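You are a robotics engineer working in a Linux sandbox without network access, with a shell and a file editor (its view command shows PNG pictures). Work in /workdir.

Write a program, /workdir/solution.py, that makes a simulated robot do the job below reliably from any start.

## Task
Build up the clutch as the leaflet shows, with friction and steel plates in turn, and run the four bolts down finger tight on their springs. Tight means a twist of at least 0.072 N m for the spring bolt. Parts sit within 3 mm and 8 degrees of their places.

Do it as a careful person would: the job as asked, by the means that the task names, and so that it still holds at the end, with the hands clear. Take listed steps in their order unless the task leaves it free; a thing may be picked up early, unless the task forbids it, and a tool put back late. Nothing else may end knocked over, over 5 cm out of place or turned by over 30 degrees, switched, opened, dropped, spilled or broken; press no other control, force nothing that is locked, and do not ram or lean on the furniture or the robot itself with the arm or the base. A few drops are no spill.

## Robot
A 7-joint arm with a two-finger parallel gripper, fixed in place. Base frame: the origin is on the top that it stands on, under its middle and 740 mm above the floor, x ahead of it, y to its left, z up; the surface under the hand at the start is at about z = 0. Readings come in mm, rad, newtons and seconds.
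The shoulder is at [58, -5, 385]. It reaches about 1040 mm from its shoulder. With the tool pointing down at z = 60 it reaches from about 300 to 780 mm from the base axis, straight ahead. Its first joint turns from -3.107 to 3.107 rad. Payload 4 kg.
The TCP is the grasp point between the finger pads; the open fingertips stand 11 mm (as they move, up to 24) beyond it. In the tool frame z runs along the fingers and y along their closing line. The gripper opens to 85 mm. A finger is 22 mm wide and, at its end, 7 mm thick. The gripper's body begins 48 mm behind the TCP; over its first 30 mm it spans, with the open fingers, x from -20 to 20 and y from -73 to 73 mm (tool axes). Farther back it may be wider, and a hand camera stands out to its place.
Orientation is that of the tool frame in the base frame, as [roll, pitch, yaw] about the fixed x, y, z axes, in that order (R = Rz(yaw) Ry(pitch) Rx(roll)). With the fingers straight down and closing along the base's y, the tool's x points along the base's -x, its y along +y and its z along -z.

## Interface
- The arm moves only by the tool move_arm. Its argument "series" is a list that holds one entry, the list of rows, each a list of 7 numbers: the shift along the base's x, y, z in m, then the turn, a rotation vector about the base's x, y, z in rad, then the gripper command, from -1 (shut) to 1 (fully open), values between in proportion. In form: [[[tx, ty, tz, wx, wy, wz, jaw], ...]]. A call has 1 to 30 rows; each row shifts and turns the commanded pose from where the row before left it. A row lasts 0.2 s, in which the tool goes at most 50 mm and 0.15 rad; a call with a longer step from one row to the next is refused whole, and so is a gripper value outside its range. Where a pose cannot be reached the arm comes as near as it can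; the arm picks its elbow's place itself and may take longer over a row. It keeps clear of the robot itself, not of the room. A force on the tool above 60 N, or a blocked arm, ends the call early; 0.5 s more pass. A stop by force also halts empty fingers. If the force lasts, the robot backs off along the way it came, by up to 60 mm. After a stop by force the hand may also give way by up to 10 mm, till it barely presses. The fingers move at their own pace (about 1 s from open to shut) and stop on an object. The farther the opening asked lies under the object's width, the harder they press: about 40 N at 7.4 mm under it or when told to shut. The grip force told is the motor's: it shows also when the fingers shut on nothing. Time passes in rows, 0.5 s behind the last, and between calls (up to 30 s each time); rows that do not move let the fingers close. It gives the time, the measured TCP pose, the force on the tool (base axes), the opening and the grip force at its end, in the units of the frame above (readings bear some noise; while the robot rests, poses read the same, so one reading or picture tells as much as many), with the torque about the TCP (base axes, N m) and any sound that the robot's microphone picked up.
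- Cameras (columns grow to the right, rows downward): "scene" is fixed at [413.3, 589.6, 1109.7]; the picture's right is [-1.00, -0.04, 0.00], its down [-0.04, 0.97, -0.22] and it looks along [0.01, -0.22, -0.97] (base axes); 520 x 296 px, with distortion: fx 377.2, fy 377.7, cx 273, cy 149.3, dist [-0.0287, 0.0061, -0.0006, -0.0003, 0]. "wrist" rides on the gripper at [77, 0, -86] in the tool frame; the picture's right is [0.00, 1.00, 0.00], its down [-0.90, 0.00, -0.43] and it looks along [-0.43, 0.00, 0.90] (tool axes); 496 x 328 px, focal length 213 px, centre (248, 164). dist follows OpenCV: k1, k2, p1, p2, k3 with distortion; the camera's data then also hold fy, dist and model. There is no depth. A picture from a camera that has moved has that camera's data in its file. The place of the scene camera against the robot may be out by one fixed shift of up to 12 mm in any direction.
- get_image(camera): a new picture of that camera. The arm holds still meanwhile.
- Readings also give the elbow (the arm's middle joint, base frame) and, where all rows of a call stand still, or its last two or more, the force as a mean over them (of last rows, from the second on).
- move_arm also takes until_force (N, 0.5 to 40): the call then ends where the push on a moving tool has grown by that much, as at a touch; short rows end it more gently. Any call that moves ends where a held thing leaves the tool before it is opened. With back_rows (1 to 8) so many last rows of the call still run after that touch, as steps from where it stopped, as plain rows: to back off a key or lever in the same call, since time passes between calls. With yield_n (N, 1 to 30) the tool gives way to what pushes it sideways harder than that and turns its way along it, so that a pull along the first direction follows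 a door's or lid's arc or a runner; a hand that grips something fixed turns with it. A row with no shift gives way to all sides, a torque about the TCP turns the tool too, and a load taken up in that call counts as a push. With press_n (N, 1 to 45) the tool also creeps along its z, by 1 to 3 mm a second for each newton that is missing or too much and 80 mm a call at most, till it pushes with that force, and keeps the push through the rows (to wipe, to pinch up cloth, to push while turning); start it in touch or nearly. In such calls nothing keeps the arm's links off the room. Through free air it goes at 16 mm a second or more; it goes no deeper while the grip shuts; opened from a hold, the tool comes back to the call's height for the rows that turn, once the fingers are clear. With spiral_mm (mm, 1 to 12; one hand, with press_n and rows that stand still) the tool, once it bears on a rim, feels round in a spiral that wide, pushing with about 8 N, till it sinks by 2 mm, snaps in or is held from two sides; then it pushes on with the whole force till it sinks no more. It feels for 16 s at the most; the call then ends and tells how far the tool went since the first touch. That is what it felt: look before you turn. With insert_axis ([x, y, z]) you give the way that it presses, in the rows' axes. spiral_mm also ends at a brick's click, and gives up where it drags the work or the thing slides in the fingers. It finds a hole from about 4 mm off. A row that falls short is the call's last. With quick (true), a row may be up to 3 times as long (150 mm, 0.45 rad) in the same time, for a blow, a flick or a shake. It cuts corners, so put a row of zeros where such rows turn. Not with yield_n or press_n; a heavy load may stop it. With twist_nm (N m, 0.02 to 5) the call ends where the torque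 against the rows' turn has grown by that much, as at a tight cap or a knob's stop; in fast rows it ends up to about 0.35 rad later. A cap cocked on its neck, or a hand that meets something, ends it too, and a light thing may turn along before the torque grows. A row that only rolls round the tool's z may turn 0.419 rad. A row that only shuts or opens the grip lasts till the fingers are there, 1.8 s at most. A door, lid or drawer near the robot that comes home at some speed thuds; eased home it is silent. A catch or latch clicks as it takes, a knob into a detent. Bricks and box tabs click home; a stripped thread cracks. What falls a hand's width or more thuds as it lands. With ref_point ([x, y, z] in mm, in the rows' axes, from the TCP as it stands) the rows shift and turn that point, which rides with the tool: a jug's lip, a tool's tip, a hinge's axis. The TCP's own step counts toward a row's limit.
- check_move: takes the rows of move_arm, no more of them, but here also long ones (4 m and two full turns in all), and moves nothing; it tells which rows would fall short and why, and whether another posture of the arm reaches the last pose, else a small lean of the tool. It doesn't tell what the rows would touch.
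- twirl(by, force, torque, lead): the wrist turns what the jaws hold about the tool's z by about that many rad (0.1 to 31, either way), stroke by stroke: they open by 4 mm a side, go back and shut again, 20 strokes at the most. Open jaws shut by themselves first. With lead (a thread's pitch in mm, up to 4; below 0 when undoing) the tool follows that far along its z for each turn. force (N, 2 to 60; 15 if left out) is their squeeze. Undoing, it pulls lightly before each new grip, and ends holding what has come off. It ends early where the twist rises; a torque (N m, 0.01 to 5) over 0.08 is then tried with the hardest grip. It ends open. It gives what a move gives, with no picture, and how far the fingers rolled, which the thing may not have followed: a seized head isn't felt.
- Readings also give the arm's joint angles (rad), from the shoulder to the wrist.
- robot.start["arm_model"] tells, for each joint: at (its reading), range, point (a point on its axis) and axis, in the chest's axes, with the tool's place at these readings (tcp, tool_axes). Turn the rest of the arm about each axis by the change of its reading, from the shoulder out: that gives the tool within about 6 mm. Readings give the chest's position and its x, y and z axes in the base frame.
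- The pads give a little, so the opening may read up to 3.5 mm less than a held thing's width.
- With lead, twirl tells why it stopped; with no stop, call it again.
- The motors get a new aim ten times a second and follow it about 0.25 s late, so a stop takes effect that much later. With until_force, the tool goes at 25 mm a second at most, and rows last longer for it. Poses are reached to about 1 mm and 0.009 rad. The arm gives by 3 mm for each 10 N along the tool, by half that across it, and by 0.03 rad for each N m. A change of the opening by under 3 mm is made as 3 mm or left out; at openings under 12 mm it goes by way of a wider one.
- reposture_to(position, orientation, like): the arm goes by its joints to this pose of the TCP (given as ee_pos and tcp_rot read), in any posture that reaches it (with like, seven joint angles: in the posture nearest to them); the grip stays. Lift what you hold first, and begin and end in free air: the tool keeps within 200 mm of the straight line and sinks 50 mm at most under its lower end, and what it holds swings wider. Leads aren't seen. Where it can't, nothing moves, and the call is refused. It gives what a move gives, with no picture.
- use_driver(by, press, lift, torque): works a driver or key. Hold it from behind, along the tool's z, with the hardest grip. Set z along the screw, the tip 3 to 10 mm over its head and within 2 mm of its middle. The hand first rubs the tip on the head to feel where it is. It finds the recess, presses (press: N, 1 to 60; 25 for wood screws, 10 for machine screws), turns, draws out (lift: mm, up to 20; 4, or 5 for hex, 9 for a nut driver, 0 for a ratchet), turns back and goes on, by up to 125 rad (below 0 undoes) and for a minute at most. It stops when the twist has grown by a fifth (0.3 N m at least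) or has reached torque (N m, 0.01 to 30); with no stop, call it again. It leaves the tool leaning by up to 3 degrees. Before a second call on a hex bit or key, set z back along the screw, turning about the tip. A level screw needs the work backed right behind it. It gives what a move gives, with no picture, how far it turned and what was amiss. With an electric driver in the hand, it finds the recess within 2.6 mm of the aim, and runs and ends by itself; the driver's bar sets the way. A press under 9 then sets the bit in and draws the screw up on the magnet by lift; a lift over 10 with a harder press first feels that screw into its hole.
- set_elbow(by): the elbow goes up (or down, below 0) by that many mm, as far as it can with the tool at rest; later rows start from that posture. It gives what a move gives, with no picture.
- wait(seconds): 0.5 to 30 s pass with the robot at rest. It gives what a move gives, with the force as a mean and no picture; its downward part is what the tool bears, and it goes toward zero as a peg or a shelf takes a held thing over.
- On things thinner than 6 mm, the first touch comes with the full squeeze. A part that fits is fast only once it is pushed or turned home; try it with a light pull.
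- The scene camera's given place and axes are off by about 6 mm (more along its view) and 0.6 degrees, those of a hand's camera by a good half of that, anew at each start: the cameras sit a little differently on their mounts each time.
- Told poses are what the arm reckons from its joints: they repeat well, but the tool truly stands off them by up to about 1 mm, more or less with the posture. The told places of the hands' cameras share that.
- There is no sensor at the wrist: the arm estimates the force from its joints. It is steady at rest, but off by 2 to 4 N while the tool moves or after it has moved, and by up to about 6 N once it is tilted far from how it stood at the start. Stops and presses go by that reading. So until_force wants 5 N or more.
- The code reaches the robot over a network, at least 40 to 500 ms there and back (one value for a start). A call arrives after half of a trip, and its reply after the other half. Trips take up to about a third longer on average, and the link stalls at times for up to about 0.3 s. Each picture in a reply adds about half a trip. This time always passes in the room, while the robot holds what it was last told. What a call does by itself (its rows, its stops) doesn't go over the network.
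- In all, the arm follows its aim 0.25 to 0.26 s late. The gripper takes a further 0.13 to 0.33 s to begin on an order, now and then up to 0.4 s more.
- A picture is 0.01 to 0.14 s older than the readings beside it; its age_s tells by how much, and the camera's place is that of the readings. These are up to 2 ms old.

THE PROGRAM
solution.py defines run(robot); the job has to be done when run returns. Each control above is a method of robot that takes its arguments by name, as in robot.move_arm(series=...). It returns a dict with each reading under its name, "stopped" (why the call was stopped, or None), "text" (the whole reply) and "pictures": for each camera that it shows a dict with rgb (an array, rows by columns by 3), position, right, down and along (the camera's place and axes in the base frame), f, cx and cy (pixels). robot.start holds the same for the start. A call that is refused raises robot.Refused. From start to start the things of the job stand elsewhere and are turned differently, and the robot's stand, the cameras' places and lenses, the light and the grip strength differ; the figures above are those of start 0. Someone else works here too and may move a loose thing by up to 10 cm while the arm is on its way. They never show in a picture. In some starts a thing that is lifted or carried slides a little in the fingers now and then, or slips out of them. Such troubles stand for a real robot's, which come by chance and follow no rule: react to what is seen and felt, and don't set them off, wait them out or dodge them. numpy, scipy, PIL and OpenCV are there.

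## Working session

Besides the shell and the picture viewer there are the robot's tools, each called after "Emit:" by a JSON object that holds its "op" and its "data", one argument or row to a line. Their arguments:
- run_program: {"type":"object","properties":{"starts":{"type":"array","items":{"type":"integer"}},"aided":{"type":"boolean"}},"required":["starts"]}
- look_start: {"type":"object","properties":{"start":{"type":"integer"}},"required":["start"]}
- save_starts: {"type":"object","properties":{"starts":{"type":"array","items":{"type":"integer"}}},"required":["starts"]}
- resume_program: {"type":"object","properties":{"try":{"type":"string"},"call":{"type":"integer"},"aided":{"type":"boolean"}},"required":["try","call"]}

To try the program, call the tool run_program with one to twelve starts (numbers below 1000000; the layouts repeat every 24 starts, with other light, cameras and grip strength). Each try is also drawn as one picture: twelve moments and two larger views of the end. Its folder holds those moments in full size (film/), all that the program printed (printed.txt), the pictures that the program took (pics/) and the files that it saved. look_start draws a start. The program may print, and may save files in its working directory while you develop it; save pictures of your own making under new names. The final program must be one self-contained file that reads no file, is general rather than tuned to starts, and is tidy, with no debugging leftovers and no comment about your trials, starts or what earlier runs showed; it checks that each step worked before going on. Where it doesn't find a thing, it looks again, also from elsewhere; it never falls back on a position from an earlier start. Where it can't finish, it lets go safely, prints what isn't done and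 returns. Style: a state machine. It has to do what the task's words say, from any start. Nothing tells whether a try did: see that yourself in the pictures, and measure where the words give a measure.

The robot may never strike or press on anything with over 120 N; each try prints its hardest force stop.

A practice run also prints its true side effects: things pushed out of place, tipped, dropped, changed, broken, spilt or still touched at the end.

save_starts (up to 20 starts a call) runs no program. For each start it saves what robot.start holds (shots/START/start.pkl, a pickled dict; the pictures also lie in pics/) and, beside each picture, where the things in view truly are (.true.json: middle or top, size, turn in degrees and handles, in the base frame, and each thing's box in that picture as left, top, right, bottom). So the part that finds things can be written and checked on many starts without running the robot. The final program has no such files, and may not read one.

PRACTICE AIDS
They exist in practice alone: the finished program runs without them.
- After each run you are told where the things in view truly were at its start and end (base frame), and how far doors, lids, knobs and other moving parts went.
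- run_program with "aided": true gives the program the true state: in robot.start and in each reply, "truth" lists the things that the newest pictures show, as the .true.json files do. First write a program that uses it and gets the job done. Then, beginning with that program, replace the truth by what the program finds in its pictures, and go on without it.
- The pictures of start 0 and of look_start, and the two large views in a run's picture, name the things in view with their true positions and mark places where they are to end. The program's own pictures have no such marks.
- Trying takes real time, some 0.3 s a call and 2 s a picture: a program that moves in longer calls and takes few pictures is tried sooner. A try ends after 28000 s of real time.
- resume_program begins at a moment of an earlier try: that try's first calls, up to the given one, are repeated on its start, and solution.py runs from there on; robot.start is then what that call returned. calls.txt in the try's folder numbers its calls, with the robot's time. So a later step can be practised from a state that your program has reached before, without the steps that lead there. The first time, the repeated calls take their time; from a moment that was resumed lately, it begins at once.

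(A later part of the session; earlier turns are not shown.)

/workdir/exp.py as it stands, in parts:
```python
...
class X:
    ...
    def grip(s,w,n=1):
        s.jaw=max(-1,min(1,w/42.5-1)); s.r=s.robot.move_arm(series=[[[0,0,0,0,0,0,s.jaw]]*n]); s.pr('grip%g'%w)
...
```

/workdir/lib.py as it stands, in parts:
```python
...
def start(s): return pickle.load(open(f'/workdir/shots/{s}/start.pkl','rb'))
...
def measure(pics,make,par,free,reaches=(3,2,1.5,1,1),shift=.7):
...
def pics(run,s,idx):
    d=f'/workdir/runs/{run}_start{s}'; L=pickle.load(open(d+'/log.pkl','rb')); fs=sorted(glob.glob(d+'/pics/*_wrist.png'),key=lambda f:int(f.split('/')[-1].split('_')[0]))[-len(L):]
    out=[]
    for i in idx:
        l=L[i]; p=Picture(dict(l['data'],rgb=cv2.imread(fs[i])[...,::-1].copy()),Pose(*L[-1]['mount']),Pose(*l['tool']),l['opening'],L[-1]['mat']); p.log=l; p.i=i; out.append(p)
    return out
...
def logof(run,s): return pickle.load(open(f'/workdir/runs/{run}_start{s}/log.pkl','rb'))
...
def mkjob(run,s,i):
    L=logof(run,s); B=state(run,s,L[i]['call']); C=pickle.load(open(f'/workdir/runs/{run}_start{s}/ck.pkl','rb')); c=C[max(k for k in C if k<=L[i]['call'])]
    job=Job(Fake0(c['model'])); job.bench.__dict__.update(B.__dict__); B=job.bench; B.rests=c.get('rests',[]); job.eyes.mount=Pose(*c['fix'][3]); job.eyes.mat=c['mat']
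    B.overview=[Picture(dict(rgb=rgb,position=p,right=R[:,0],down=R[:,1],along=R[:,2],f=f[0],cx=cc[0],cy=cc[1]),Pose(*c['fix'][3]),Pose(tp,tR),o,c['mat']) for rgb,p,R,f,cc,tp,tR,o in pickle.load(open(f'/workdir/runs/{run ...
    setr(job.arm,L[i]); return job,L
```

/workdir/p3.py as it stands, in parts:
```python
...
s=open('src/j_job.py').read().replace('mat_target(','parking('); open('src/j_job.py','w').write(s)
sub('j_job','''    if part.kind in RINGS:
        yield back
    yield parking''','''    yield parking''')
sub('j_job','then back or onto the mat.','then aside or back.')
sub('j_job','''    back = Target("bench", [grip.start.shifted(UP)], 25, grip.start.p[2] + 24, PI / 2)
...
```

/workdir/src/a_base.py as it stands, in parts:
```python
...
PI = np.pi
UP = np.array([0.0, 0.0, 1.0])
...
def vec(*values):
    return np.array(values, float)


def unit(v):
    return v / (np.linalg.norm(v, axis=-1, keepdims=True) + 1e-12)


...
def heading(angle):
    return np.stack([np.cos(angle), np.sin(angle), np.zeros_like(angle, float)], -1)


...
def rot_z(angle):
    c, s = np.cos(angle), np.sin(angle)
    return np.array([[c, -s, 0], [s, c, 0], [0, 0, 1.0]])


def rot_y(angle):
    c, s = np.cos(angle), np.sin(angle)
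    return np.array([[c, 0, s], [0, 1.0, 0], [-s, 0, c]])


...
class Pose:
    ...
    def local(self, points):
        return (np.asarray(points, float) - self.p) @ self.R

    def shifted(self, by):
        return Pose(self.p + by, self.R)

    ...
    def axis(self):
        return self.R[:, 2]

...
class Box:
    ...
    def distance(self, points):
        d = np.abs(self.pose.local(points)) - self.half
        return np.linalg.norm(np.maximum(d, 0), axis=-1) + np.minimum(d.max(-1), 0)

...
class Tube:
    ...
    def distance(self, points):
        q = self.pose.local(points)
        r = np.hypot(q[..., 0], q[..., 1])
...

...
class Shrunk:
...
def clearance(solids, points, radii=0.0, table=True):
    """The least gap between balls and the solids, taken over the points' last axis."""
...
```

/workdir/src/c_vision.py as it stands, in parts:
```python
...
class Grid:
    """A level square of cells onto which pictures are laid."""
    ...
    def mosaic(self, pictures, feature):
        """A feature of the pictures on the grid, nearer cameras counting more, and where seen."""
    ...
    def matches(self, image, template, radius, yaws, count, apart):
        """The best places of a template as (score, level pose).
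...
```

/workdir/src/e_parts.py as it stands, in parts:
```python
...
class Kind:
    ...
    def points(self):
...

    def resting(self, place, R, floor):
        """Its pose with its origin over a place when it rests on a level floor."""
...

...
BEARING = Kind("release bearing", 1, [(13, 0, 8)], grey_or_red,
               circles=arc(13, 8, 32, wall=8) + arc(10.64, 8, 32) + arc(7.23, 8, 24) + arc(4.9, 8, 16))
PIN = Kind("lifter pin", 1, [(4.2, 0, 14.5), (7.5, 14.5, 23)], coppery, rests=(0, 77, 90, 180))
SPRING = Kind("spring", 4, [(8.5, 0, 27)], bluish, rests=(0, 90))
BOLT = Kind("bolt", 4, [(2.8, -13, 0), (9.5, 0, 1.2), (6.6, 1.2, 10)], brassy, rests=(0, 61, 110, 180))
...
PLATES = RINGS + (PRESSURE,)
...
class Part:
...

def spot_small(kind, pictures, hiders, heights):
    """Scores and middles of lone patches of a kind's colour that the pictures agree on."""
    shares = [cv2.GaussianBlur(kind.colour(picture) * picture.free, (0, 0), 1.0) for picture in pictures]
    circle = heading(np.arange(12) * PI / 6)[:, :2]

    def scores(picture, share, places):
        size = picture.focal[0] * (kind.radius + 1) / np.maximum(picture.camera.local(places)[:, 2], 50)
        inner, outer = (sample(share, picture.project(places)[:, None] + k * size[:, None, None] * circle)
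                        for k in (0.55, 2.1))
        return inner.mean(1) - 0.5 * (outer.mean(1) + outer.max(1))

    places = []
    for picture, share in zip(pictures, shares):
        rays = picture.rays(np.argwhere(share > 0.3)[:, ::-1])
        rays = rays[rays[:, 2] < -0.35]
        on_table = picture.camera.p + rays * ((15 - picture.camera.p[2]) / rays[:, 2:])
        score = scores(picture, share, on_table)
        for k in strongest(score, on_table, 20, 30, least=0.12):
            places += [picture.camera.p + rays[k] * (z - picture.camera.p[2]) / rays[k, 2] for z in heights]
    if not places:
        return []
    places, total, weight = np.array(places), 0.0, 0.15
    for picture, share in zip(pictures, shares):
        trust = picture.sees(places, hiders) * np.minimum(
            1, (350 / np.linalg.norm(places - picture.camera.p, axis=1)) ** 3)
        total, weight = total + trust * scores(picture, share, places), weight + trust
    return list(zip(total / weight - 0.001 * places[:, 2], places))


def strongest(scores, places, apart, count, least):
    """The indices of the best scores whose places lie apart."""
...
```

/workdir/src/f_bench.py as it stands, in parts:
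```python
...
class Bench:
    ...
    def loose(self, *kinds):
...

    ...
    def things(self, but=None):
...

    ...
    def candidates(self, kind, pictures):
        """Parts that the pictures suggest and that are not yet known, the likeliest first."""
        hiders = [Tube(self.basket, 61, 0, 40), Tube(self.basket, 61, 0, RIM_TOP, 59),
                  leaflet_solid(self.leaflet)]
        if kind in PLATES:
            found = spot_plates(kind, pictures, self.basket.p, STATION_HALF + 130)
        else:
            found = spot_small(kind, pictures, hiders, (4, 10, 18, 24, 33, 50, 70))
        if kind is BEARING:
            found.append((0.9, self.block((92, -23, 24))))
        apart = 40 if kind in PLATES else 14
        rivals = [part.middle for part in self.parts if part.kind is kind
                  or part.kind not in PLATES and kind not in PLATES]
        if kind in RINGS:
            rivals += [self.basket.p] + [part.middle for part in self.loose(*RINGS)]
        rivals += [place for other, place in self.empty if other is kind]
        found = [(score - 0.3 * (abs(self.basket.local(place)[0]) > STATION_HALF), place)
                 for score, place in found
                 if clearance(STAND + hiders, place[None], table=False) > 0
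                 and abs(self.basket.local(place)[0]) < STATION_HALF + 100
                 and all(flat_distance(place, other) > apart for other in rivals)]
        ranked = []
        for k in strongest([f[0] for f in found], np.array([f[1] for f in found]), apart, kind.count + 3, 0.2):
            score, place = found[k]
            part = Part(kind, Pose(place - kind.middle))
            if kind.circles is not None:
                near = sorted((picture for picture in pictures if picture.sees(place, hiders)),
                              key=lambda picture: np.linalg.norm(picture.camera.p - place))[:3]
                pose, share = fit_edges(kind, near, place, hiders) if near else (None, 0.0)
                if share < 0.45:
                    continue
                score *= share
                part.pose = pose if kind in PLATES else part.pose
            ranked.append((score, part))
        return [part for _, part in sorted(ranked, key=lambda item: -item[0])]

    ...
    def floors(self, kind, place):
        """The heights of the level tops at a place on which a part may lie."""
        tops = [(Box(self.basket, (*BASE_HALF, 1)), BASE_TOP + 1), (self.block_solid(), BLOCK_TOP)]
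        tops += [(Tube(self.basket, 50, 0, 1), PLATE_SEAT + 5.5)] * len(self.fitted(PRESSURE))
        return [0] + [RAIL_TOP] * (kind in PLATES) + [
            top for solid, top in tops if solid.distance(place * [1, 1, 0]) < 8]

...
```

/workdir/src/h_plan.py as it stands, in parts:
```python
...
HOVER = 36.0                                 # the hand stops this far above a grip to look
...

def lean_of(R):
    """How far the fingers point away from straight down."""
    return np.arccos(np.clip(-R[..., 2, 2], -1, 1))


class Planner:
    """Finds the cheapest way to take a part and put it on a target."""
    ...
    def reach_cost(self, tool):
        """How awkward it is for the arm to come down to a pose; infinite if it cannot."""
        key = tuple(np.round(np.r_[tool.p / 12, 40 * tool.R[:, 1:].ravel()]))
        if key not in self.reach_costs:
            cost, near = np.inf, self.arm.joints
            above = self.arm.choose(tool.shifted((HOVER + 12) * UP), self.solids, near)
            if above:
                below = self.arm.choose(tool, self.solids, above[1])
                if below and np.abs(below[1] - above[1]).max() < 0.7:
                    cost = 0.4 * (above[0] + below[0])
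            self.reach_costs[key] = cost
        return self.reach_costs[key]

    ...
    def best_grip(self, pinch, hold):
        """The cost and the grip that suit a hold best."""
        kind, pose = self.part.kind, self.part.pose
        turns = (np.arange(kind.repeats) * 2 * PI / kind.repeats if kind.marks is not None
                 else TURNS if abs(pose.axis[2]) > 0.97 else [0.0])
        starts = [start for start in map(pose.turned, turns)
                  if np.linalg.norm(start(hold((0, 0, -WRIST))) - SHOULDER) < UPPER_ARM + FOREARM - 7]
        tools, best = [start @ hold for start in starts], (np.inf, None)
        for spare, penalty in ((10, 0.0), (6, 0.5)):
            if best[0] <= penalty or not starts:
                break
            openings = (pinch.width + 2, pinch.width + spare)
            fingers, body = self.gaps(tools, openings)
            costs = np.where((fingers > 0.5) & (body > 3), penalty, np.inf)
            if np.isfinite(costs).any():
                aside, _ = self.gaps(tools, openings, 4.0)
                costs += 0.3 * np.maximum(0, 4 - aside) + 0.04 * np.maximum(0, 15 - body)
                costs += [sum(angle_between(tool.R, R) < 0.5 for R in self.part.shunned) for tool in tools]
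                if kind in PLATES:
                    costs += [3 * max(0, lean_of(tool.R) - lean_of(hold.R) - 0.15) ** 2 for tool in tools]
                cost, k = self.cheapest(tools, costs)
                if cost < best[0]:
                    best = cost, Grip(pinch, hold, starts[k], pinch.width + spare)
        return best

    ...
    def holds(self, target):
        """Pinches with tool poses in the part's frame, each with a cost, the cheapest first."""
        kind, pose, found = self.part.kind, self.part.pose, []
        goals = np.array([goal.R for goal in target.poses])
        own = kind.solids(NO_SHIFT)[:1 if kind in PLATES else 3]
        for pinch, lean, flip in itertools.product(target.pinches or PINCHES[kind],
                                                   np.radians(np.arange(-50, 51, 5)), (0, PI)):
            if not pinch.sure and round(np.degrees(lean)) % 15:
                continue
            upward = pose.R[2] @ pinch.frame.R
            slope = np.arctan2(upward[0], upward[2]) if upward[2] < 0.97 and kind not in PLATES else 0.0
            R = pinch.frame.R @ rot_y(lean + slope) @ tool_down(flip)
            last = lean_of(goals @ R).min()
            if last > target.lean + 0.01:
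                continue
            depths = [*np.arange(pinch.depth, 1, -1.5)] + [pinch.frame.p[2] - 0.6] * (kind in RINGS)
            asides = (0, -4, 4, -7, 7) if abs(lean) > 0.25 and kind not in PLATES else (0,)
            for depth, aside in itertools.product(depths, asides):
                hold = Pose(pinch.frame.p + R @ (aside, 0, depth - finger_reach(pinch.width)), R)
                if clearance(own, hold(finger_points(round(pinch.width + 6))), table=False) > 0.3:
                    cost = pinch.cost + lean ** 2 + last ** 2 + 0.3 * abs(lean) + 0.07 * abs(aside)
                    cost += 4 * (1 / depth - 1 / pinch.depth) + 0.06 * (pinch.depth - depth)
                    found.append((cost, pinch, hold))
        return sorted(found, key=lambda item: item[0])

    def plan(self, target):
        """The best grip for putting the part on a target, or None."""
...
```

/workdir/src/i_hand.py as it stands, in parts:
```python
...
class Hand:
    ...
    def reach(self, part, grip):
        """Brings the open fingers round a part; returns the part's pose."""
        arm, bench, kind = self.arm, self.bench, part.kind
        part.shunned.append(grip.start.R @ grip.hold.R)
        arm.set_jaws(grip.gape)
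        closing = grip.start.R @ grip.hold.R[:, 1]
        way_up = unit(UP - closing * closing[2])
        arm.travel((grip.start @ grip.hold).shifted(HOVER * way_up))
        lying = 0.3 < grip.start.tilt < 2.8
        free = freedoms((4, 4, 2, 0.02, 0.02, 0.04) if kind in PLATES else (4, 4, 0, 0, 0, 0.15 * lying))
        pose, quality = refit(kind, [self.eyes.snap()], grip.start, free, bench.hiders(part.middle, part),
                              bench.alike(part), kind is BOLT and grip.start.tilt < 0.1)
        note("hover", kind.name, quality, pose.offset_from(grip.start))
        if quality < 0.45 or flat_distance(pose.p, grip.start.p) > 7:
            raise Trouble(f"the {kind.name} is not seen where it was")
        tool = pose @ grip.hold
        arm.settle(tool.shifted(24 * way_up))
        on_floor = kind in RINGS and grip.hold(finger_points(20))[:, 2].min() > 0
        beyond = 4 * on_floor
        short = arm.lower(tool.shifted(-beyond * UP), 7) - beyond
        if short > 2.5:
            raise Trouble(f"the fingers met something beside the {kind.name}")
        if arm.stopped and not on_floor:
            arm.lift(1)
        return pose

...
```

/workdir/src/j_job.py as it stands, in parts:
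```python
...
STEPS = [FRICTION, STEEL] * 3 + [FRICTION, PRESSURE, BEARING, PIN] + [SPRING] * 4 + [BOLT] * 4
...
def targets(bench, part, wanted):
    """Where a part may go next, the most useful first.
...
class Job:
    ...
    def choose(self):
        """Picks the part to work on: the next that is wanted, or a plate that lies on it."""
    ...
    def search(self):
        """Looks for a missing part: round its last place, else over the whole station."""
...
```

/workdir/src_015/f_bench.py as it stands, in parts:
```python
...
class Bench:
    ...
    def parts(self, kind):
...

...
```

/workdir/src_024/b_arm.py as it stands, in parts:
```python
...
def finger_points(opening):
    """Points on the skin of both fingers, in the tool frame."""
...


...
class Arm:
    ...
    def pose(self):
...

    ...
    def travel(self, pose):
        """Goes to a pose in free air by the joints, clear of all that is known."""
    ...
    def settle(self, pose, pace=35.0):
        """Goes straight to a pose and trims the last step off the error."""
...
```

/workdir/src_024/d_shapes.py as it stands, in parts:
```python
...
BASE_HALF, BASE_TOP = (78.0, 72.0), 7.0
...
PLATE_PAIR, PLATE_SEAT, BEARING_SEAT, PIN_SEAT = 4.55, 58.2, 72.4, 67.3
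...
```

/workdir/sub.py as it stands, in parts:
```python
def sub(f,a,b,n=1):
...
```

View /workdir/v/a.png

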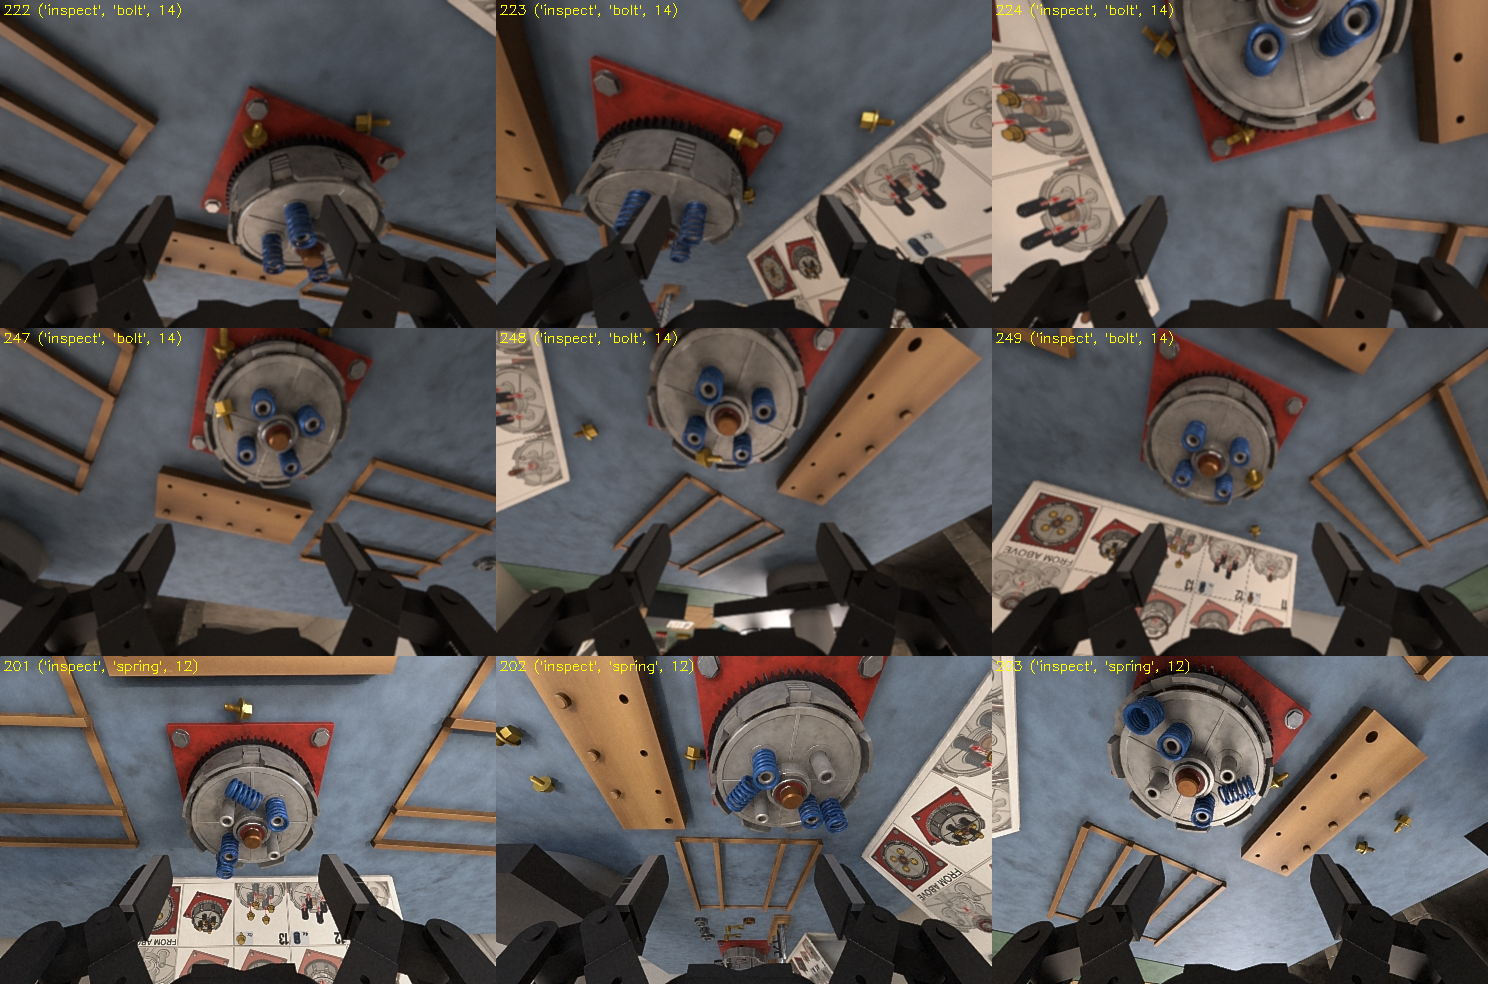

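```bash
cd /workdir && grep -A4 '===== 1[4-7] bolt \[6[0-9].[0-9] -4' runs/016_start8/printed.txt | cut -c1-150 | head; cat > t35.py <<'E'
exec(open('lib.py').read())
def case(run,s,idx,kind):
    job,L=mkjob(run,s,idx[-1]); B=job.bench; P=pics(run,s,idx)
    c=np.mean([p.camera.p+p.camera.R[:,2]*150 for p in P],0)
    import re
    line=[l for l in open(f'runs/{run}_start{s}/printed.txt') if re.match(r'#\d+/%d .* ===== '%idx[-1],l)][0]
    m=B.basket(vec(*map(float,re.search(r'\[(.*?)\]',line).group(1).split())))
    part=min(B.loose(kind),key=lambda p:np.linalg.norm(p.middle-m)) if B.loose(kind) else None
    if part is None or np.linalg.norm(part.middle-m)>20: part=Part(kind,Pose(m-kind.middle)); B.parts.append(part)
    part.pose=Pose(m-kind.middle); part.measured=False
    print(B.measure(part,P),B.basket.local(part.middle),B.basket.R.T@part.pose.axis)
    job.part=part; job.pictures=P
    return job,part
if __name__=='__main__':
  for a in (('025',104,[222,223],BOLT),('025',106,[201,202],SPRING)):
    job,part=case(*a); B=job.bench
    clutter=B.clutter(job.pictures,part.middle)
    for solids in ([Shrunk(clutter,0)],[]):
        pl=Planner(job.arm,B,part,solids)
        for t in targets(B,part,True):
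            t0=time.time(); H=pl.holds(t); g=pl.plan(t) if t.poses else None
            print(t.name,len(t.poses),len(H),pl.work,g is not None,'%.1f'%(time.time()-t0))
E
python t35.py
```

```text
#515/140 819s ===== 14 bolt [68.3 -45.9 18.1] tilt 110 2
      T spring bolt [70.4 -46.5 18.0] yaw 114 tilt 107
#515/140 819s plan mat 110.00 w 20.45 30.45 lean 0.00 [-0.0 0.0 20.0] t 111.37
#520/141 859s hover bolt 0.87 [0.3 -0.0 0.0 | -0.0 -0.0 0.5]
#523/141 863s grip 18.10 20.45 [2.0 0.3 1.6 | 0.1 -0.2 0.2]
True [ 60.27468565 -43.2109826   18.13520295] [-0.20752288  0.9164914  -0.34202014]
bench 20 344 3440 False 2.0
bench 8 2976 29600 False 17.7
bench 20 344 3440 False 2.0
bench 8 2976 29600 False 18.3
True [-5.97397377 35.40740297 72.2       ] [-0.81711627  0.5764729   0.        ]
bench 24 120 1200 False 0.7
bench 10 2976 29760 False 18.4
bench 24 120 1200 False 1.0
bench 10 2976 29760 False 20.9
```

```bash
cd /workdir && cp -r src src_025 && cat sub.py && cat > p8.py <<'E'
from sub import *
sub('h_plan','''def lean_of(R):''','''def way_up(R):
    """The way that a tool comes down and leaves: as upright as it can be along its pads."""
    return unit(UP - R[:, 1] * R[2, 1])


def lean_of(R):''')
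sub('h_plan','above = self.arm.choose(tool.shifted((HOVER + 12) * UP), self.solids, near)',
 'above = self.arm.choose(tool.shifted((HOVER + 12) * way_up(tool.R)), self.solids, near)')
sub('i_hand','''        closing = grip.start.R @ grip.hold.R[:, 1]
        way_up = unit(UP - closing * closing[2])
        arm.travel((grip.start @ grip.hold).shifted(HOVER * way_up))''','''        back = way_up(grip.start.R @ grip.hold.R)
        arm.travel((grip.start @ grip.hold).shifted(HOVER * back))''')
sub('i_hand','arm.settle(tool.shifted(24 * way_up))','arm.settle(tool.shifted(24 * back))')
sub('h_plan','''        for spare, penalty in ((10, 0.0), (6, 0.5)):
''','''        for spare, penalty in ((10, 0.0), (6, 0.5), (3.5, 1.5))[:2 if pinch.sure else 3]:
''')
sub('h_plan','''            asides = (0, -4, 4, -7, 7) if abs(lean) > 0.25 and kind not in PLATES else (0,)
''','''            asides = (0, -4, 4, -7, 7) if abs(lean) > 0.25 and kind not in PLATES else (0,)
            asides = asides if pinch.sure else (0, -4, 4, -7, 7, -9.5, 9.5)
''')
sub('h_plan','''                if clearance(own, hold(finger_points(round(pinch.width + 6))), table=False) > 0.3:
''','''                if not pinch.sure or clearance(own, hold(finger_points(round(pinch.width + 6))), table=False) > 0.3:
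''')
sub('h_plan','''        return sorted(found, key=lambda item: item[0])

    def plan(''','''        if found and abs(pose.axis[2]) <= 0.97 and kind not in PLATES:
            tips = pose([hold(finger_points(round(pinch.width + 3))[:42]) for _, pinch, hold in found])
            near = [solid for solid in self.solids if solid.distance(pose.p) < 50]
            found = list(itertools.compress(found, clearance(near, tips) > 0.3))
        return sorted(found, key=lambda item: item[0])

    def plan(''')
E
python p8.py && python t35.py
```

```text
def sub(f,a,b,n=1):
    f='/workdir/src/'+f+'.py' if '/' not in f else f
    s=open(f).read(); assert s.count(a)>=1,(f,a); s=s.replace(a,b) if n==0 else s.replace(a,b,n); open(f,'w').write(s)
def between(f,a,b,new):
    f='/workdir/src/'+f+'.py' if '/' not in f else f
    s=open(f).read(); i=s.index(a); j=s.index(b,i) if b else len(s); open(f,'w').write(s[:i]+new+s[j:])
True [ 60.27468565 -43.2109826   18.13520295] [-0.20752288  0.9164914  -0.34202014]Traceback (most recent call last):
  File "/workdir/t35.py", line 21, in <module>
    t0=time.time(); H=pl.holds(t); g=pl.plan(t) if t.poses else None
                      ~~~~~~~~^^^
  File "/workdir/src/h_plan.py", line 203, in holds
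    near = [solid for solid in self.solids if solid.distance(pose.p) < 50]
                                              ~~~~~~~~~~~~~~^^^^^^^^
  File "/workdir/src/a_base.py", line 192, in distance
    return self.solid.distance(points) + self.by
           ~~~~~~~~~~~~~~~~~~~^^^^^^^^
  File "/workdir/src/a_base.py", line 205, in distance
    aside = ndimage.map_coordinates(self.gap, cells, order=1, cval=1e3)
    raise RuntimeError('input and output rank must be > 0')
RuntimeError: input and output rank must be > 0
```

```bash
cd /workdir && python - <<'E'
from sub import *
sub('h_plan','solid.distance(pose.p) < 50]','solid.distance(tips[:, 0]).min() < 45]')
E
python t35.py
```

```text
True [ 60.27468565 -43.2109826   18.13520295] [-0.20752288  0.9164914  -0.34202014]
bench 20 0 0 False 0.1
bench 8 132 1088 True 1.4
bench 20 0 0 False 0.1
bench 8 132 1088 True 1.4
True [-5.97397377 35.40740297 72.2       ] [-0.81711627  0.5764729   0.        ]
bench 24 0 0 False 0.0
bench 10 180 612 True 1.6
bench 24 0 0 False 0.0
bench 10 180 612 True 2.0
```

```bash
cd /workdir && cat > t36.py <<'E'
exec(open('t35.py').read().split("if __name__")[0])
import sys
job,part=case('025',104,[222,223],BOLT); B=job.bench; B.parts.remove(part)
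rng=np.random.default_rng(int(sys.argv[1])); res={}
allp=list(B.parts)
for kind,tilts in ((BOLT,(61,110,180)),(SPRING,(90,)),(PIN,(77,90,180)),(BEARING,(0,))):
  B.parts=[p for p in allp if not p.fitted or STEPS.index(p.kind)<STEPS.index(kind) or (p.kind is SPRING and kind is SPRING and rng.random()<.5)]
  for where in ('pp','base'):
    out=[]
    while len(out)<10:
        r=rng.uniform(20,50) if where=='pp' else rng.uniform(70,85); a=rng.uniform(0,2*PI); place=B.basket(r*heading(a))
        fl=max(B.floors(kind,place))
        pose=kind.resting(place,rot_z(rng.uniform(0,7))@rot_y(np.radians(rng.choice(tilts))),fl)
        pts=pose(kind.points()); pts=pts[pts[:,2]>fl+2]
        if clearance(B.things(),pts,table=False)<0: continue
        p=Part(kind,pose,True); B.parts.append(p); pl=Planner(job.arm,B,p); t0=time.time(); got='-'
        for k,t in enumerate(targets(B,p,True)):
            g=pl.plan(t) if t.poses else None
            if g: got=t.name[:2]+('' if g.pinch.sure else '~'); break
        out.append('%s(%.0fs)'%(got,time.time()-t0)+('' if got!='-' else str(B.basket.local(p.middle).round()[:2])+'%.0f'%np.degrees(pose.tilt))); B.parts.remove(p)
    print(kind.name,where,' '.join(out),flush=True)
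E
python t36.py 0 & python t36.py 1 > /tmp/o1; wait; cat /tmp/o1
```

```text
True [ 60.27468565 -43.2109826   18.13520295] [-0.20752288  0.9164914  -0.34202014]
bolt pp be~(3s) be~(1s) be~(2s) be~(1s) be~(1s) be(9s) be(10s) be~(1s) be(9s) be~(33s)
bolt base be~(1s) be(11s) be~(1s) be~(2s) be(1s) be(11s) be~(1s) be(5s) be~(1s) bl(2s)
spring pp be~(1s) be~(1s) be~(1s) be(1s) be(0s) be~(1s) be~(1s) be(0s) be~(1s) be~(1s)
spring base be~(1s) be~(1s) be(1s) be~(1s) be~(1s) be~(1s) be~(1s) be~(1s) be(1s) be~(2s)
lifter pin pp be~(1s) be(5s) be~(1s) be~(1s) be(0s) be(4s) be~(2s) be~(1s) be(7s) be~(2s)
lifter pin base be(0s) be~(1s) be(4s) be(4s) be(5s) be(0s) be~(1s) be~(1s) be(1s) be(18s)
release bearing pp be(11s) be(12s) ba(0s) ba(0s) ba(0s) ba(0s) ba(0s) ba(5s) ba(1s) -(18s)[  5. -33.]0
release bearing base ba(1s) ba(1s) ba(2s) be(9s) ba(2s) ba(1s) be(6s) ba(1s) ba(2s) -(16s)[-49. -67.]0
True [ 60.27468565 -43.2109826   18.13520295] [-0.20752288  0.9164914  -0.34202014]
bolt pp -(60s)[-28.   3.]180 be(5s) be~(2s) be(6s) be~(1s) be~(1s) be(5s) be~(2s) -(1s)[29.  0.]110 be~(2s)
bolt base be~(1s) be~(2s) be(4s) be(1s) be~(1s) be~(1s) be~(1s) be~(1s) be~(1s) bl(2s)
spring pp be~(2s) be~(1s) be~(1s) be~(1s) be(0s) be~(1s) be~(1s) be~(1s) be~(1s) be(0s)
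spring base be~(1s) be~(1s) be(0s) be~(1s) be~(1s) be~(2s) be~(2s) be(1s) be~(2s) be~(1s)
lifter pin pp be(10s) be(7s) be~(1s) be(11s) be(3s) be(4s) be(4s) be(3s) be~(1s) be~(1s)
lifter pin base be~(1s) be~(1s) be(0s) be(16s) be(4s) be~(1s) be~(1s) be(3s) be~(1s) be(0s)
release bearing pp ba(0s) ba(0s) ba(0s) ba(2s) ba(0s) ba(0s) -(17s)[-32.  -1.]0 ba(0s) be(4s) ba(0s)
release bearing base be(15s) -(14s)[-71. -45.]0 ba(4s) ba(1s) ba(2s) be(9s) be(21s) ba(5s) ba(4s) be(8s)
```

```bash
cd /workdir && cat > p9.py <<'E'
from sub import *
sub('e_parts','''def spot_small(kind,''','''def spot_seal(pictures, centre, floor):
    """Scores and middles of what looks like the bearing's red seal, on a floor of its own colours."""
    def template(x, y):
        r = np.hypot(x, y)
        return [((r > 7.6) & (r < 10.3), 3.0), ((r > 4.5) & (r < 6.8), -1.5), ((r > 11) & (r < 13.5), -1.5)]

    grid = Grid(centre, 100, 1.0, floor + 8)
    redness, _ = grid.mosaic(pictures, lambda picture: np.clip(picture.red, 0, 0.8))
    return [(score, pose.p - 4 * UP) for score, pose in grid.matches(redness, template, 14, [0], 2, 20)]


def spot_small(kind,''')
sub('f_bench','''            found.append((0.9, self.block((92, -23, 24))))
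''','''            found.append((0.9, self.block((92, -23, 24))))
            found += spot_seal(pictures, self.basket.p, BASE_TOP + 1) + spot_seal(pictures, self.basket.p, PLATE_TOP)
''')
sub('f_bench','PLATE_SEAT + 5.5)]','PLATE_TOP)]')
E
python p9.py; grep -n "PLATE_SEAT\|^[A-Z_, ]* = " src/d_shapes.py; cat src/d_shapes.py | sed -n 1,40p
```

```text
5:BASE_HALF, BASE_TOP = (78.0, 72.0), 7.0
6:FLANGE_TOP, HUB_TOP, RIM_TOP, POST_TOP = 41.8, 57.7, 67.0, 85.9
7:PLATE_PAIR, PLATE_SEAT, BEARING_SEAT, PIN_SEAT = 4.55, 58.2, 72.4, 67.3
8:SPRING_SEAT, SPRING_TOP, THREAD_START, BOLT_SEAT = 63.4, 90.3, 96.5, 90.0
9:POSTS = [vec(x * 19.85, y * 19.85, POST_TOP) for x, y in ((1, 1), (-1, -1), (-1, 1), (1, -1))]
10:POST_HOLES = arc(3.06, POST_TOP, 16, centre=POSTS[0][:2]).repeated(4)
11:BASE_OUTLINE = rectangle(*BASE_HALF, BASE_TOP, 24, wall=BASE_TOP)
12:RIM_OUTLINE = (arc(58.9, RIM_TOP, 5, 0.2, PI / 4 - 0.2)
14:BASKET_OUTLINE = (POST_HOLES + BASE_OUTLINE + RIM_OUTLINE + arc(37.9, HUB_TOP, 40)
104:LEAFLET_HALF, LEAFLET_LONG, LEAFLET_LEAN = 210.0, 305.0, np.radians(30)
105:LEAFLET_SLOPE = Pose(np.zeros(3), rot(vec(PI / 2 + LEAFLET_LEAN, 0, 0)))
143:BLOCK_HALF, BLOCK_TOP, RAIL_TOP = (108.0, 40.0), 20.0, 12.0
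144:WIDE_HOLE = vec(92, 23, BLOCK_TOP)
145:BLOCK_HOLES = sum((arc(3.5, BLOCK_TOP, 10, centre=(x, 23)) for x in (-92, -46, 0, 46)),
147:BLOCK_OUTLINE = rectangle(*BLOCK_HALF, BLOCK_TOP, 20) + BLOCK_HOLES
# ---------------------------------------------------------------------------------------------
# The fixed things: basket, leaflet, spring block and plate rests
# ---------------------------------------------------------------------------------------------

BASE_HALF, BASE_TOP = (78.0, 72.0), 7.0
FLANGE_TOP, HUB_TOP, RIM_TOP, POST_TOP = 41.8, 57.7, 67.0, 85.9
PLATE_PAIR, PLATE_SEAT, BEARING_SEAT, PIN_SEAT = 4.55, 58.2, 72.4, 67.3
SPRING_SEAT, SPRING_TOP, THREAD_START, BOLT_SEAT = 63.4, 90.3, 96.5, 90.0
POSTS = [vec(x * 19.85, y * 19.85, POST_TOP) for x, y in ((1, 1), (-1, -1), (-1, 1), (1, -1))]
POST_HOLES = arc(3.06, POST_TOP, 16, centre=POSTS[0][:2]).repeated(4)
BASE_OUTLINE = rectangle(*BASE_HALF, BASE_TOP, 24, wall=BASE_TOP)
RIM_OUTLINE = (arc(58.9, RIM_TOP, 5, 0.2, PI / 4 - 0.2)
               + arc(61.5, RIM_TOP, 5, 0.2, PI / 4 - 0.2)).repeated(8)
BASKET_OUTLINE = (POST_HOLES + BASE_OUTLINE + RIM_OUTLINE + arc(37.9, HUB_TOP, 40)
                  + arc(6.7, 52.3, 16))


def basket_hiders(pose):
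    return [Tube(pose, 74, 9, 20), Tube(pose, 61, 0, RIM_TOP - 1, 59),
            Tube(pose, 41, 0, HUB_TOP - 1, 38.5)] + [
        Tube(pose @ level(*post[:2]), 5.5, 0, POST_TOP - 1) for post in POSTS]


def basket_template(x, y):
    inside = (np.abs(x) < BASE_HALF[0]) & (np.abs(y) < BASE_HALF[1])
    around = (np.abs(x) < BASE_HALF[0] + 15) & (np.abs(y) < BASE_HALF[1] + 15)
    r = np.hypot(x, y)
    return [(inside & (r > 77), 1.0), (around & ~inside, -1.5), (r < 50, -1.0)]


def redness(picture):
    return ramp(picture.red, 0.7, 0.95)


def spot_baskets(picture):
    """Rough poses of what may be the basket on its red base, the likeliest first."""
    grid = Grid((100, 0), 800, 4.0, BASE_TOP)
    red, _ = grid.mosaic([picture], redness)
    found = grid.matches(red, basket_template, 130, np.radians(np.arange(0, 180, 6)), 6, 120)
    ranked = []
```

```bash
cd /workdir && python - <<'E'
from sub import *
sub('d_shapes','''PLATE_PAIR, PLATE_SEAT, BEARING_SEAT, PIN_SEAT = 4.55, 58.2, 72.4, 67.3''','''PLATE_PAIR, PLATE_SEAT, PLATE_TOP, BEARING_SEAT, PIN_SEAT = 4.55, 58.2, 63.7, 72.4, 67.3''')
E
cat > t37.py <<'E'
exec(open('lib.py').read())
def note(*a): print('   ',*[np.round(x,2) if isinstance(x,(float,np.ndarray)) else x for x in a])
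for s,idx in ((97,[88,89,90]),(97,[96,97,98]),(103,[113,114,115]),(99,[98,99,100])):
    job,L=mkjob('025',s,idx[0]); B=job.bench; P=pics('025',s,idx); print(s,[p.log['tag'][0] for p in P])
    B.parts=[p for p in B.parts if p.kind is not BEARING]
    print([B.basket.local(t['centre']).round() for p in P for t in p.log['truth'] if 'bearing' in t['name']][:1])
    for fl in (8,PLATE_TOP): print([(round(sc,2),B.basket.local(p).round().tolist()) for sc,p in spot_seal(P,B.basket.p,fl)])
    t0=time.time(); C=B.candidates(BEARING,P); print([B.basket.local(c.middle).round().tolist() for c in C],time.time()-t0)
# close measurement
for s,idx in ((97,[132,133]),(97,[136,137]),(103,[104,105]),(103,[108,109])):
    job,L=mkjob('025',s,idx[0]); B=job.bench; P=pics('025',s,idx)
    B.parts=[p for p in B.parts if p.kind is not BEARING]
    C=B.candidates(BEARING,P); print(s,[B.basket.local(c.middle).round().tolist() for c in C])
    part=C[0]; B.parts.append(part); print(B.measure(part,P))
    print([B.basket.local(t['centre']).round(1) for p in P for t in p.log['truth'] if 'bearing' in t['name']][:1])
E
python t37.py
```

```text
97 ['search', 'search', 'search']
[array([24., 37., 68.])]
[(0.61, [-65.0, -59.0, 12.0]), (0.58, [67.0, -60.0, 12.0])]
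[(0.94, [25.0, 38.0, 68.0]), (0.77, [-61.0, 34.0, 68.0])]
[[25.0, 38.0, 68.0]] 1.010838270187378
97 ['search', 'search', 'search']
[array([24., 37., 68.])]
[(0.03, [-91.0, 91.0, 12.0]), (0.0, [-92.0, -6.0, 12.0])]
[(0.0, [-100.0, 100.0, 68.0]), (0.0, [-100.0, 80.0, 68.0])]
[[-42.0, 187.0, 18.0], [-28.0, 197.0, 10.0], [-67.0, 170.0, 33.0]] 0.6062896251678467
103 ['search', 'search', 'search']
[array([43.,  2., 67.])]
[(0.58, [66.0, -62.0, 12.0]), (0.47, [-66.0, 61.0, 12.0])]
[(0.85, [44.0, 2.0, 68.0]), (0.84, [59.0, -69.0, 68.0])]
[[44.0, 2.0, 68.0], [42.0, 195.0, 18.0]] 0.7671539783477783
99 ['search', 'search', 'search']
[array([ 5., 93.,  4.])]
[(0.68, [67.0, 61.0, 12.0]), (0.66, [-67.0, -61.0, 12.0])]
[(0.62, [-68.0, 25.0, 68.0]), (0.56, [-67.0, -63.0, 68.0])]
[] 0.7668180465698242
97 [[50.0, 205.0, 4.0]]
    measure release bearing 2 0.0 [ 49.64 203.62   4.  ] 0.0
False
[array([24.4, 37.3, 68. ])]
97 [[25.0, 38.0, 68.0], [86.0, 203.0, 10.0], [-54.0, 200.0, 10.0]]
    measure release bearing 2 0.85 [24.64 37.68 67.7 ] 0.0
True
[array([24.4, 37.3, 68. ])]
103 [[43.0, 2.0, 68.0]]
    measure release bearing 2 0.92 [43.22  2.08 67.7 ] 0.0
True
[array([43.4,  2.4, 67. ])]
103 [[43.0, 2.0, 68.0]]
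    measure release bearing 2 0.81 [43.39  2.04 67.7 ] 0.0
True
[array([43.4,  2.4, 67. ])]
```

```bash
cd /workdir && python - <<'E'
from sub import *
sub('e_parts','''def spot_seal(pictures, centre, floor):
    """Scores and middles of what looks like the bearing's red seal, on a floor of its own colours."""''','''def spot_seal(pictures, centre, half, floor):
    """Scores and middles of what looks like the bearing's red seal between its grey races."""''')
sub('e_parts','grid = Grid(centre, 100, 1.0, floor + 8)','grid = Grid(centre, half, 1.0, floor + 8)')
sub('f_bench','''            found += spot_seal(pictures, self.basket.p, BASE_TOP + 1) + spot_seal(pictures, self.basket.p, PLATE_TOP)
''','''            for half, floor in ((260, 0), (85, BASE_TOP + 1), (55, PLATE_TOP)):
                found += spot_seal(pictures, self.basket.p, half, floor)
''')
sub('f_bench','''        for k in strongest([f[0] for f in found], np.array([f[1] for f in found]), apart, kind.count + 3, 0.2):
''','''        most = 9 if kind is BEARING else kind.count + 3
        for k in strongest([f[0] for f in found], np.array([f[1] for f in found]), apart, most, 0.2):
''')
sub('f_bench','score *= share\n','score *= share ** 2\n')
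E
cat > t37.py <<'E'
exec(open('lib.py').read())
for s in (97,99,103):
  L=logof('025',s); G=[]
  for i,l in enumerate(L):
    if l['tag'][0]=='search' and l['tag'][2]==8:
        if G and G[-1][-1]==i-1: G[-1].append(i)
        else: G.append([i])
  for idx in G[:7]:
    idx=idx[1:]
    job,L=mkjob('025',s,idx[0]); B=job.bench; P=pics('025',s,idx)
    B.parts=[p for p in B.parts if p.kind is not BEARING]
    T=[B.basket.local(t['centre']).round().tolist() for p in P for t in p.log['truth'] if 'bearing' in t['name']][:1]
    t0=time.time(); C=B.candidates(BEARING,P); print(s,len(idx),T,[B.basket.local(c.middle).round().tolist() for c in C][:3],'%.1f'%(time.time()-t0))
for s in range(96,108):
    job,L=mkjob('025',s,14); B=job.bench; old=[B.basket.local(p.middle).round().tolist() for p in B.parts if p.kind is BEARING]; B.parts=[p for p in B.parts if p.kind in PLATES]
    t0=time.time(); C=B.candidates(BEARING,B.overview); print(s,old,[B.basket.local(c.middle).round().tolist() for c in C][:2],'%.1f'%(time.time()-t0))
E
python t37.py
```

```text
97 3 [[24.0, 37.0, 68.0]] [[25.0, 38.0, 68.0], [-358.0, 145.0, 70.0]] 1.2
97 3 [[24.0, 37.0, 68.0]] [[-42.0, 187.0, 18.0], [-28.0, 197.0, 10.0], [-506.0, 147.0, 4.0]] 0.8
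97 3 [[24.0, 37.0, 68.0]] [[24.0, 38.0, 68.0], [-123.0, -158.0, 10.0], [-117.0, -144.0, 18.0]] 1.4
97 3 [[24.0, 37.0, 68.0]] [[35.0, 163.0, 33.0], [-52.0, 197.0, 18.0], [-52.0, 211.0, 10.0]] 1.4
97 12 [[24.0, 37.0, 68.0]] [[24.0, 38.0, 68.0]] 2.7
97 12 [[24.0, 37.0, 68.0]] [[25.0, 38.0, 68.0], [-488.0, 144.0, 33.0], [-474.0, 139.0, 50.0]] 2.7
97 3 [[24.0, 37.0, 68.0]] [[-579.0, 150.0, 10.0], [-505.0, 150.0, 10.0], [-75.0, -41.0, 12.0]] 1.0
99 12 [[5.0, 93.0, 4.0]] [[6.0, 95.0, 4.0], [-485.0, 143.0, 33.0], [-468.0, 137.0, 50.0]] 3.1
99 3 [[5.0, 93.0, 4.0]] [[-581.0, 152.0, 10.0]] 1.0
99 12 [[5.0, 93.0, 4.0]] [[5.0, 95.0, 4.0], [-581.0, 152.0, 10.0]] 3.2
99 12 [[5.0, 93.0, 4.0]] [[5.0, 95.0, 4.0], [-580.0, 151.0, 10.0]] 2.5
99 12 [[5.0, 93.0, 4.0]] [[6.0, 95.0, 4.0], [-581.0, 150.0, 10.0], [-261.0, -158.0, 10.0]] 3.0
99 3 [[5.0, 93.0, 4.0]] [[-92.0, 172.0, 24.0], [-579.0, 151.0, 10.0], [-416.0, -206.0, 18.0]] 1.3
99 3 [[5.0, 93.0, 4.0]] [[5.0, 94.0, 4.0], [-484.0, 154.0, 18.0]] 1.5
103 3 [[43.0, 2.0, 67.0]] [[44.0, 2.0, 68.0], [108.0, 181.0, 10.0], [42.0, 195.0, 18.0]] 1.5
103 12 [[43.0, 2.0, 67.0]] [[44.0, 2.0, 68.0]] 2.8
103 12 [[43.0, 2.0, 67.0]] [[44.0, 2.0, 68.0]] 3.7
103 3 [[43.0, 2.0, 67.0]] [[44.0, 2.0, 68.0], [109.0, 185.0, 4.0], [42.0, 189.0, 24.0]] 0.9
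103 12 [[43.0, 2.0, 67.0]] [[44.0, 2.0, 68.0], [-487.0, -61.0, 33.0]] 2.4
96 [[-98.0, 168.0, 24.0]] [[-98.0, 168.0, 24.0], [-479.0, 168.0, 50.0]] 3.0
97 [[-100.0, 180.0, 24.0]] [[-100.0, 180.0, 24.0], [-461.0, 138.0, 70.0]] 2.9
98 [[-92.0, 173.0, 24.0]] [[-92.0, 173.0, 24.0]] 3.1
99 [[-92.0, 173.0, 24.0]] [[-92.0, 173.0, 24.0], [-107.0, 182.0, 4.0]] 2.8
100 [[-111.0, 164.0, 24.0]] [[-111.0, 164.0, 24.0], [-489.0, 150.0, 18.0]] 3.4
101 [[-92.0, 173.0, 24.0]] [[-92.0, 173.0, 24.0], [-106.0, 181.0, 4.0]] 3.3
102 [[-92.0, 173.0, 24.0]] [[-92.0, 173.0, 24.0], [-106.0, 181.0, 4.0]] 3.1
103 [[-92.0, 173.0, 24.0]] [[-92.0, 173.0, 24.0], [-489.0, 141.0, 24.0]] 3.0
104 [[-92.0, 173.0, 24.0]] [[-92.0, 173.0, 24.0], [-488.0, 151.0, 18.0]] 3.0
105 [[-97.0, 176.0, 24.0]] [[-97.0, 176.0, 24.0], [-111.0, 184.0, 4.0]] 3.6
106 [[-92.0, 173.0, 24.0]] [[-92.0, 173.0, 24.0], [-487.0, 148.0, 18.0]] 5.0
107 [[-92.0, 173.0, 24.0]] [[-92.0, 173.0, 24.0]] 4.4
```

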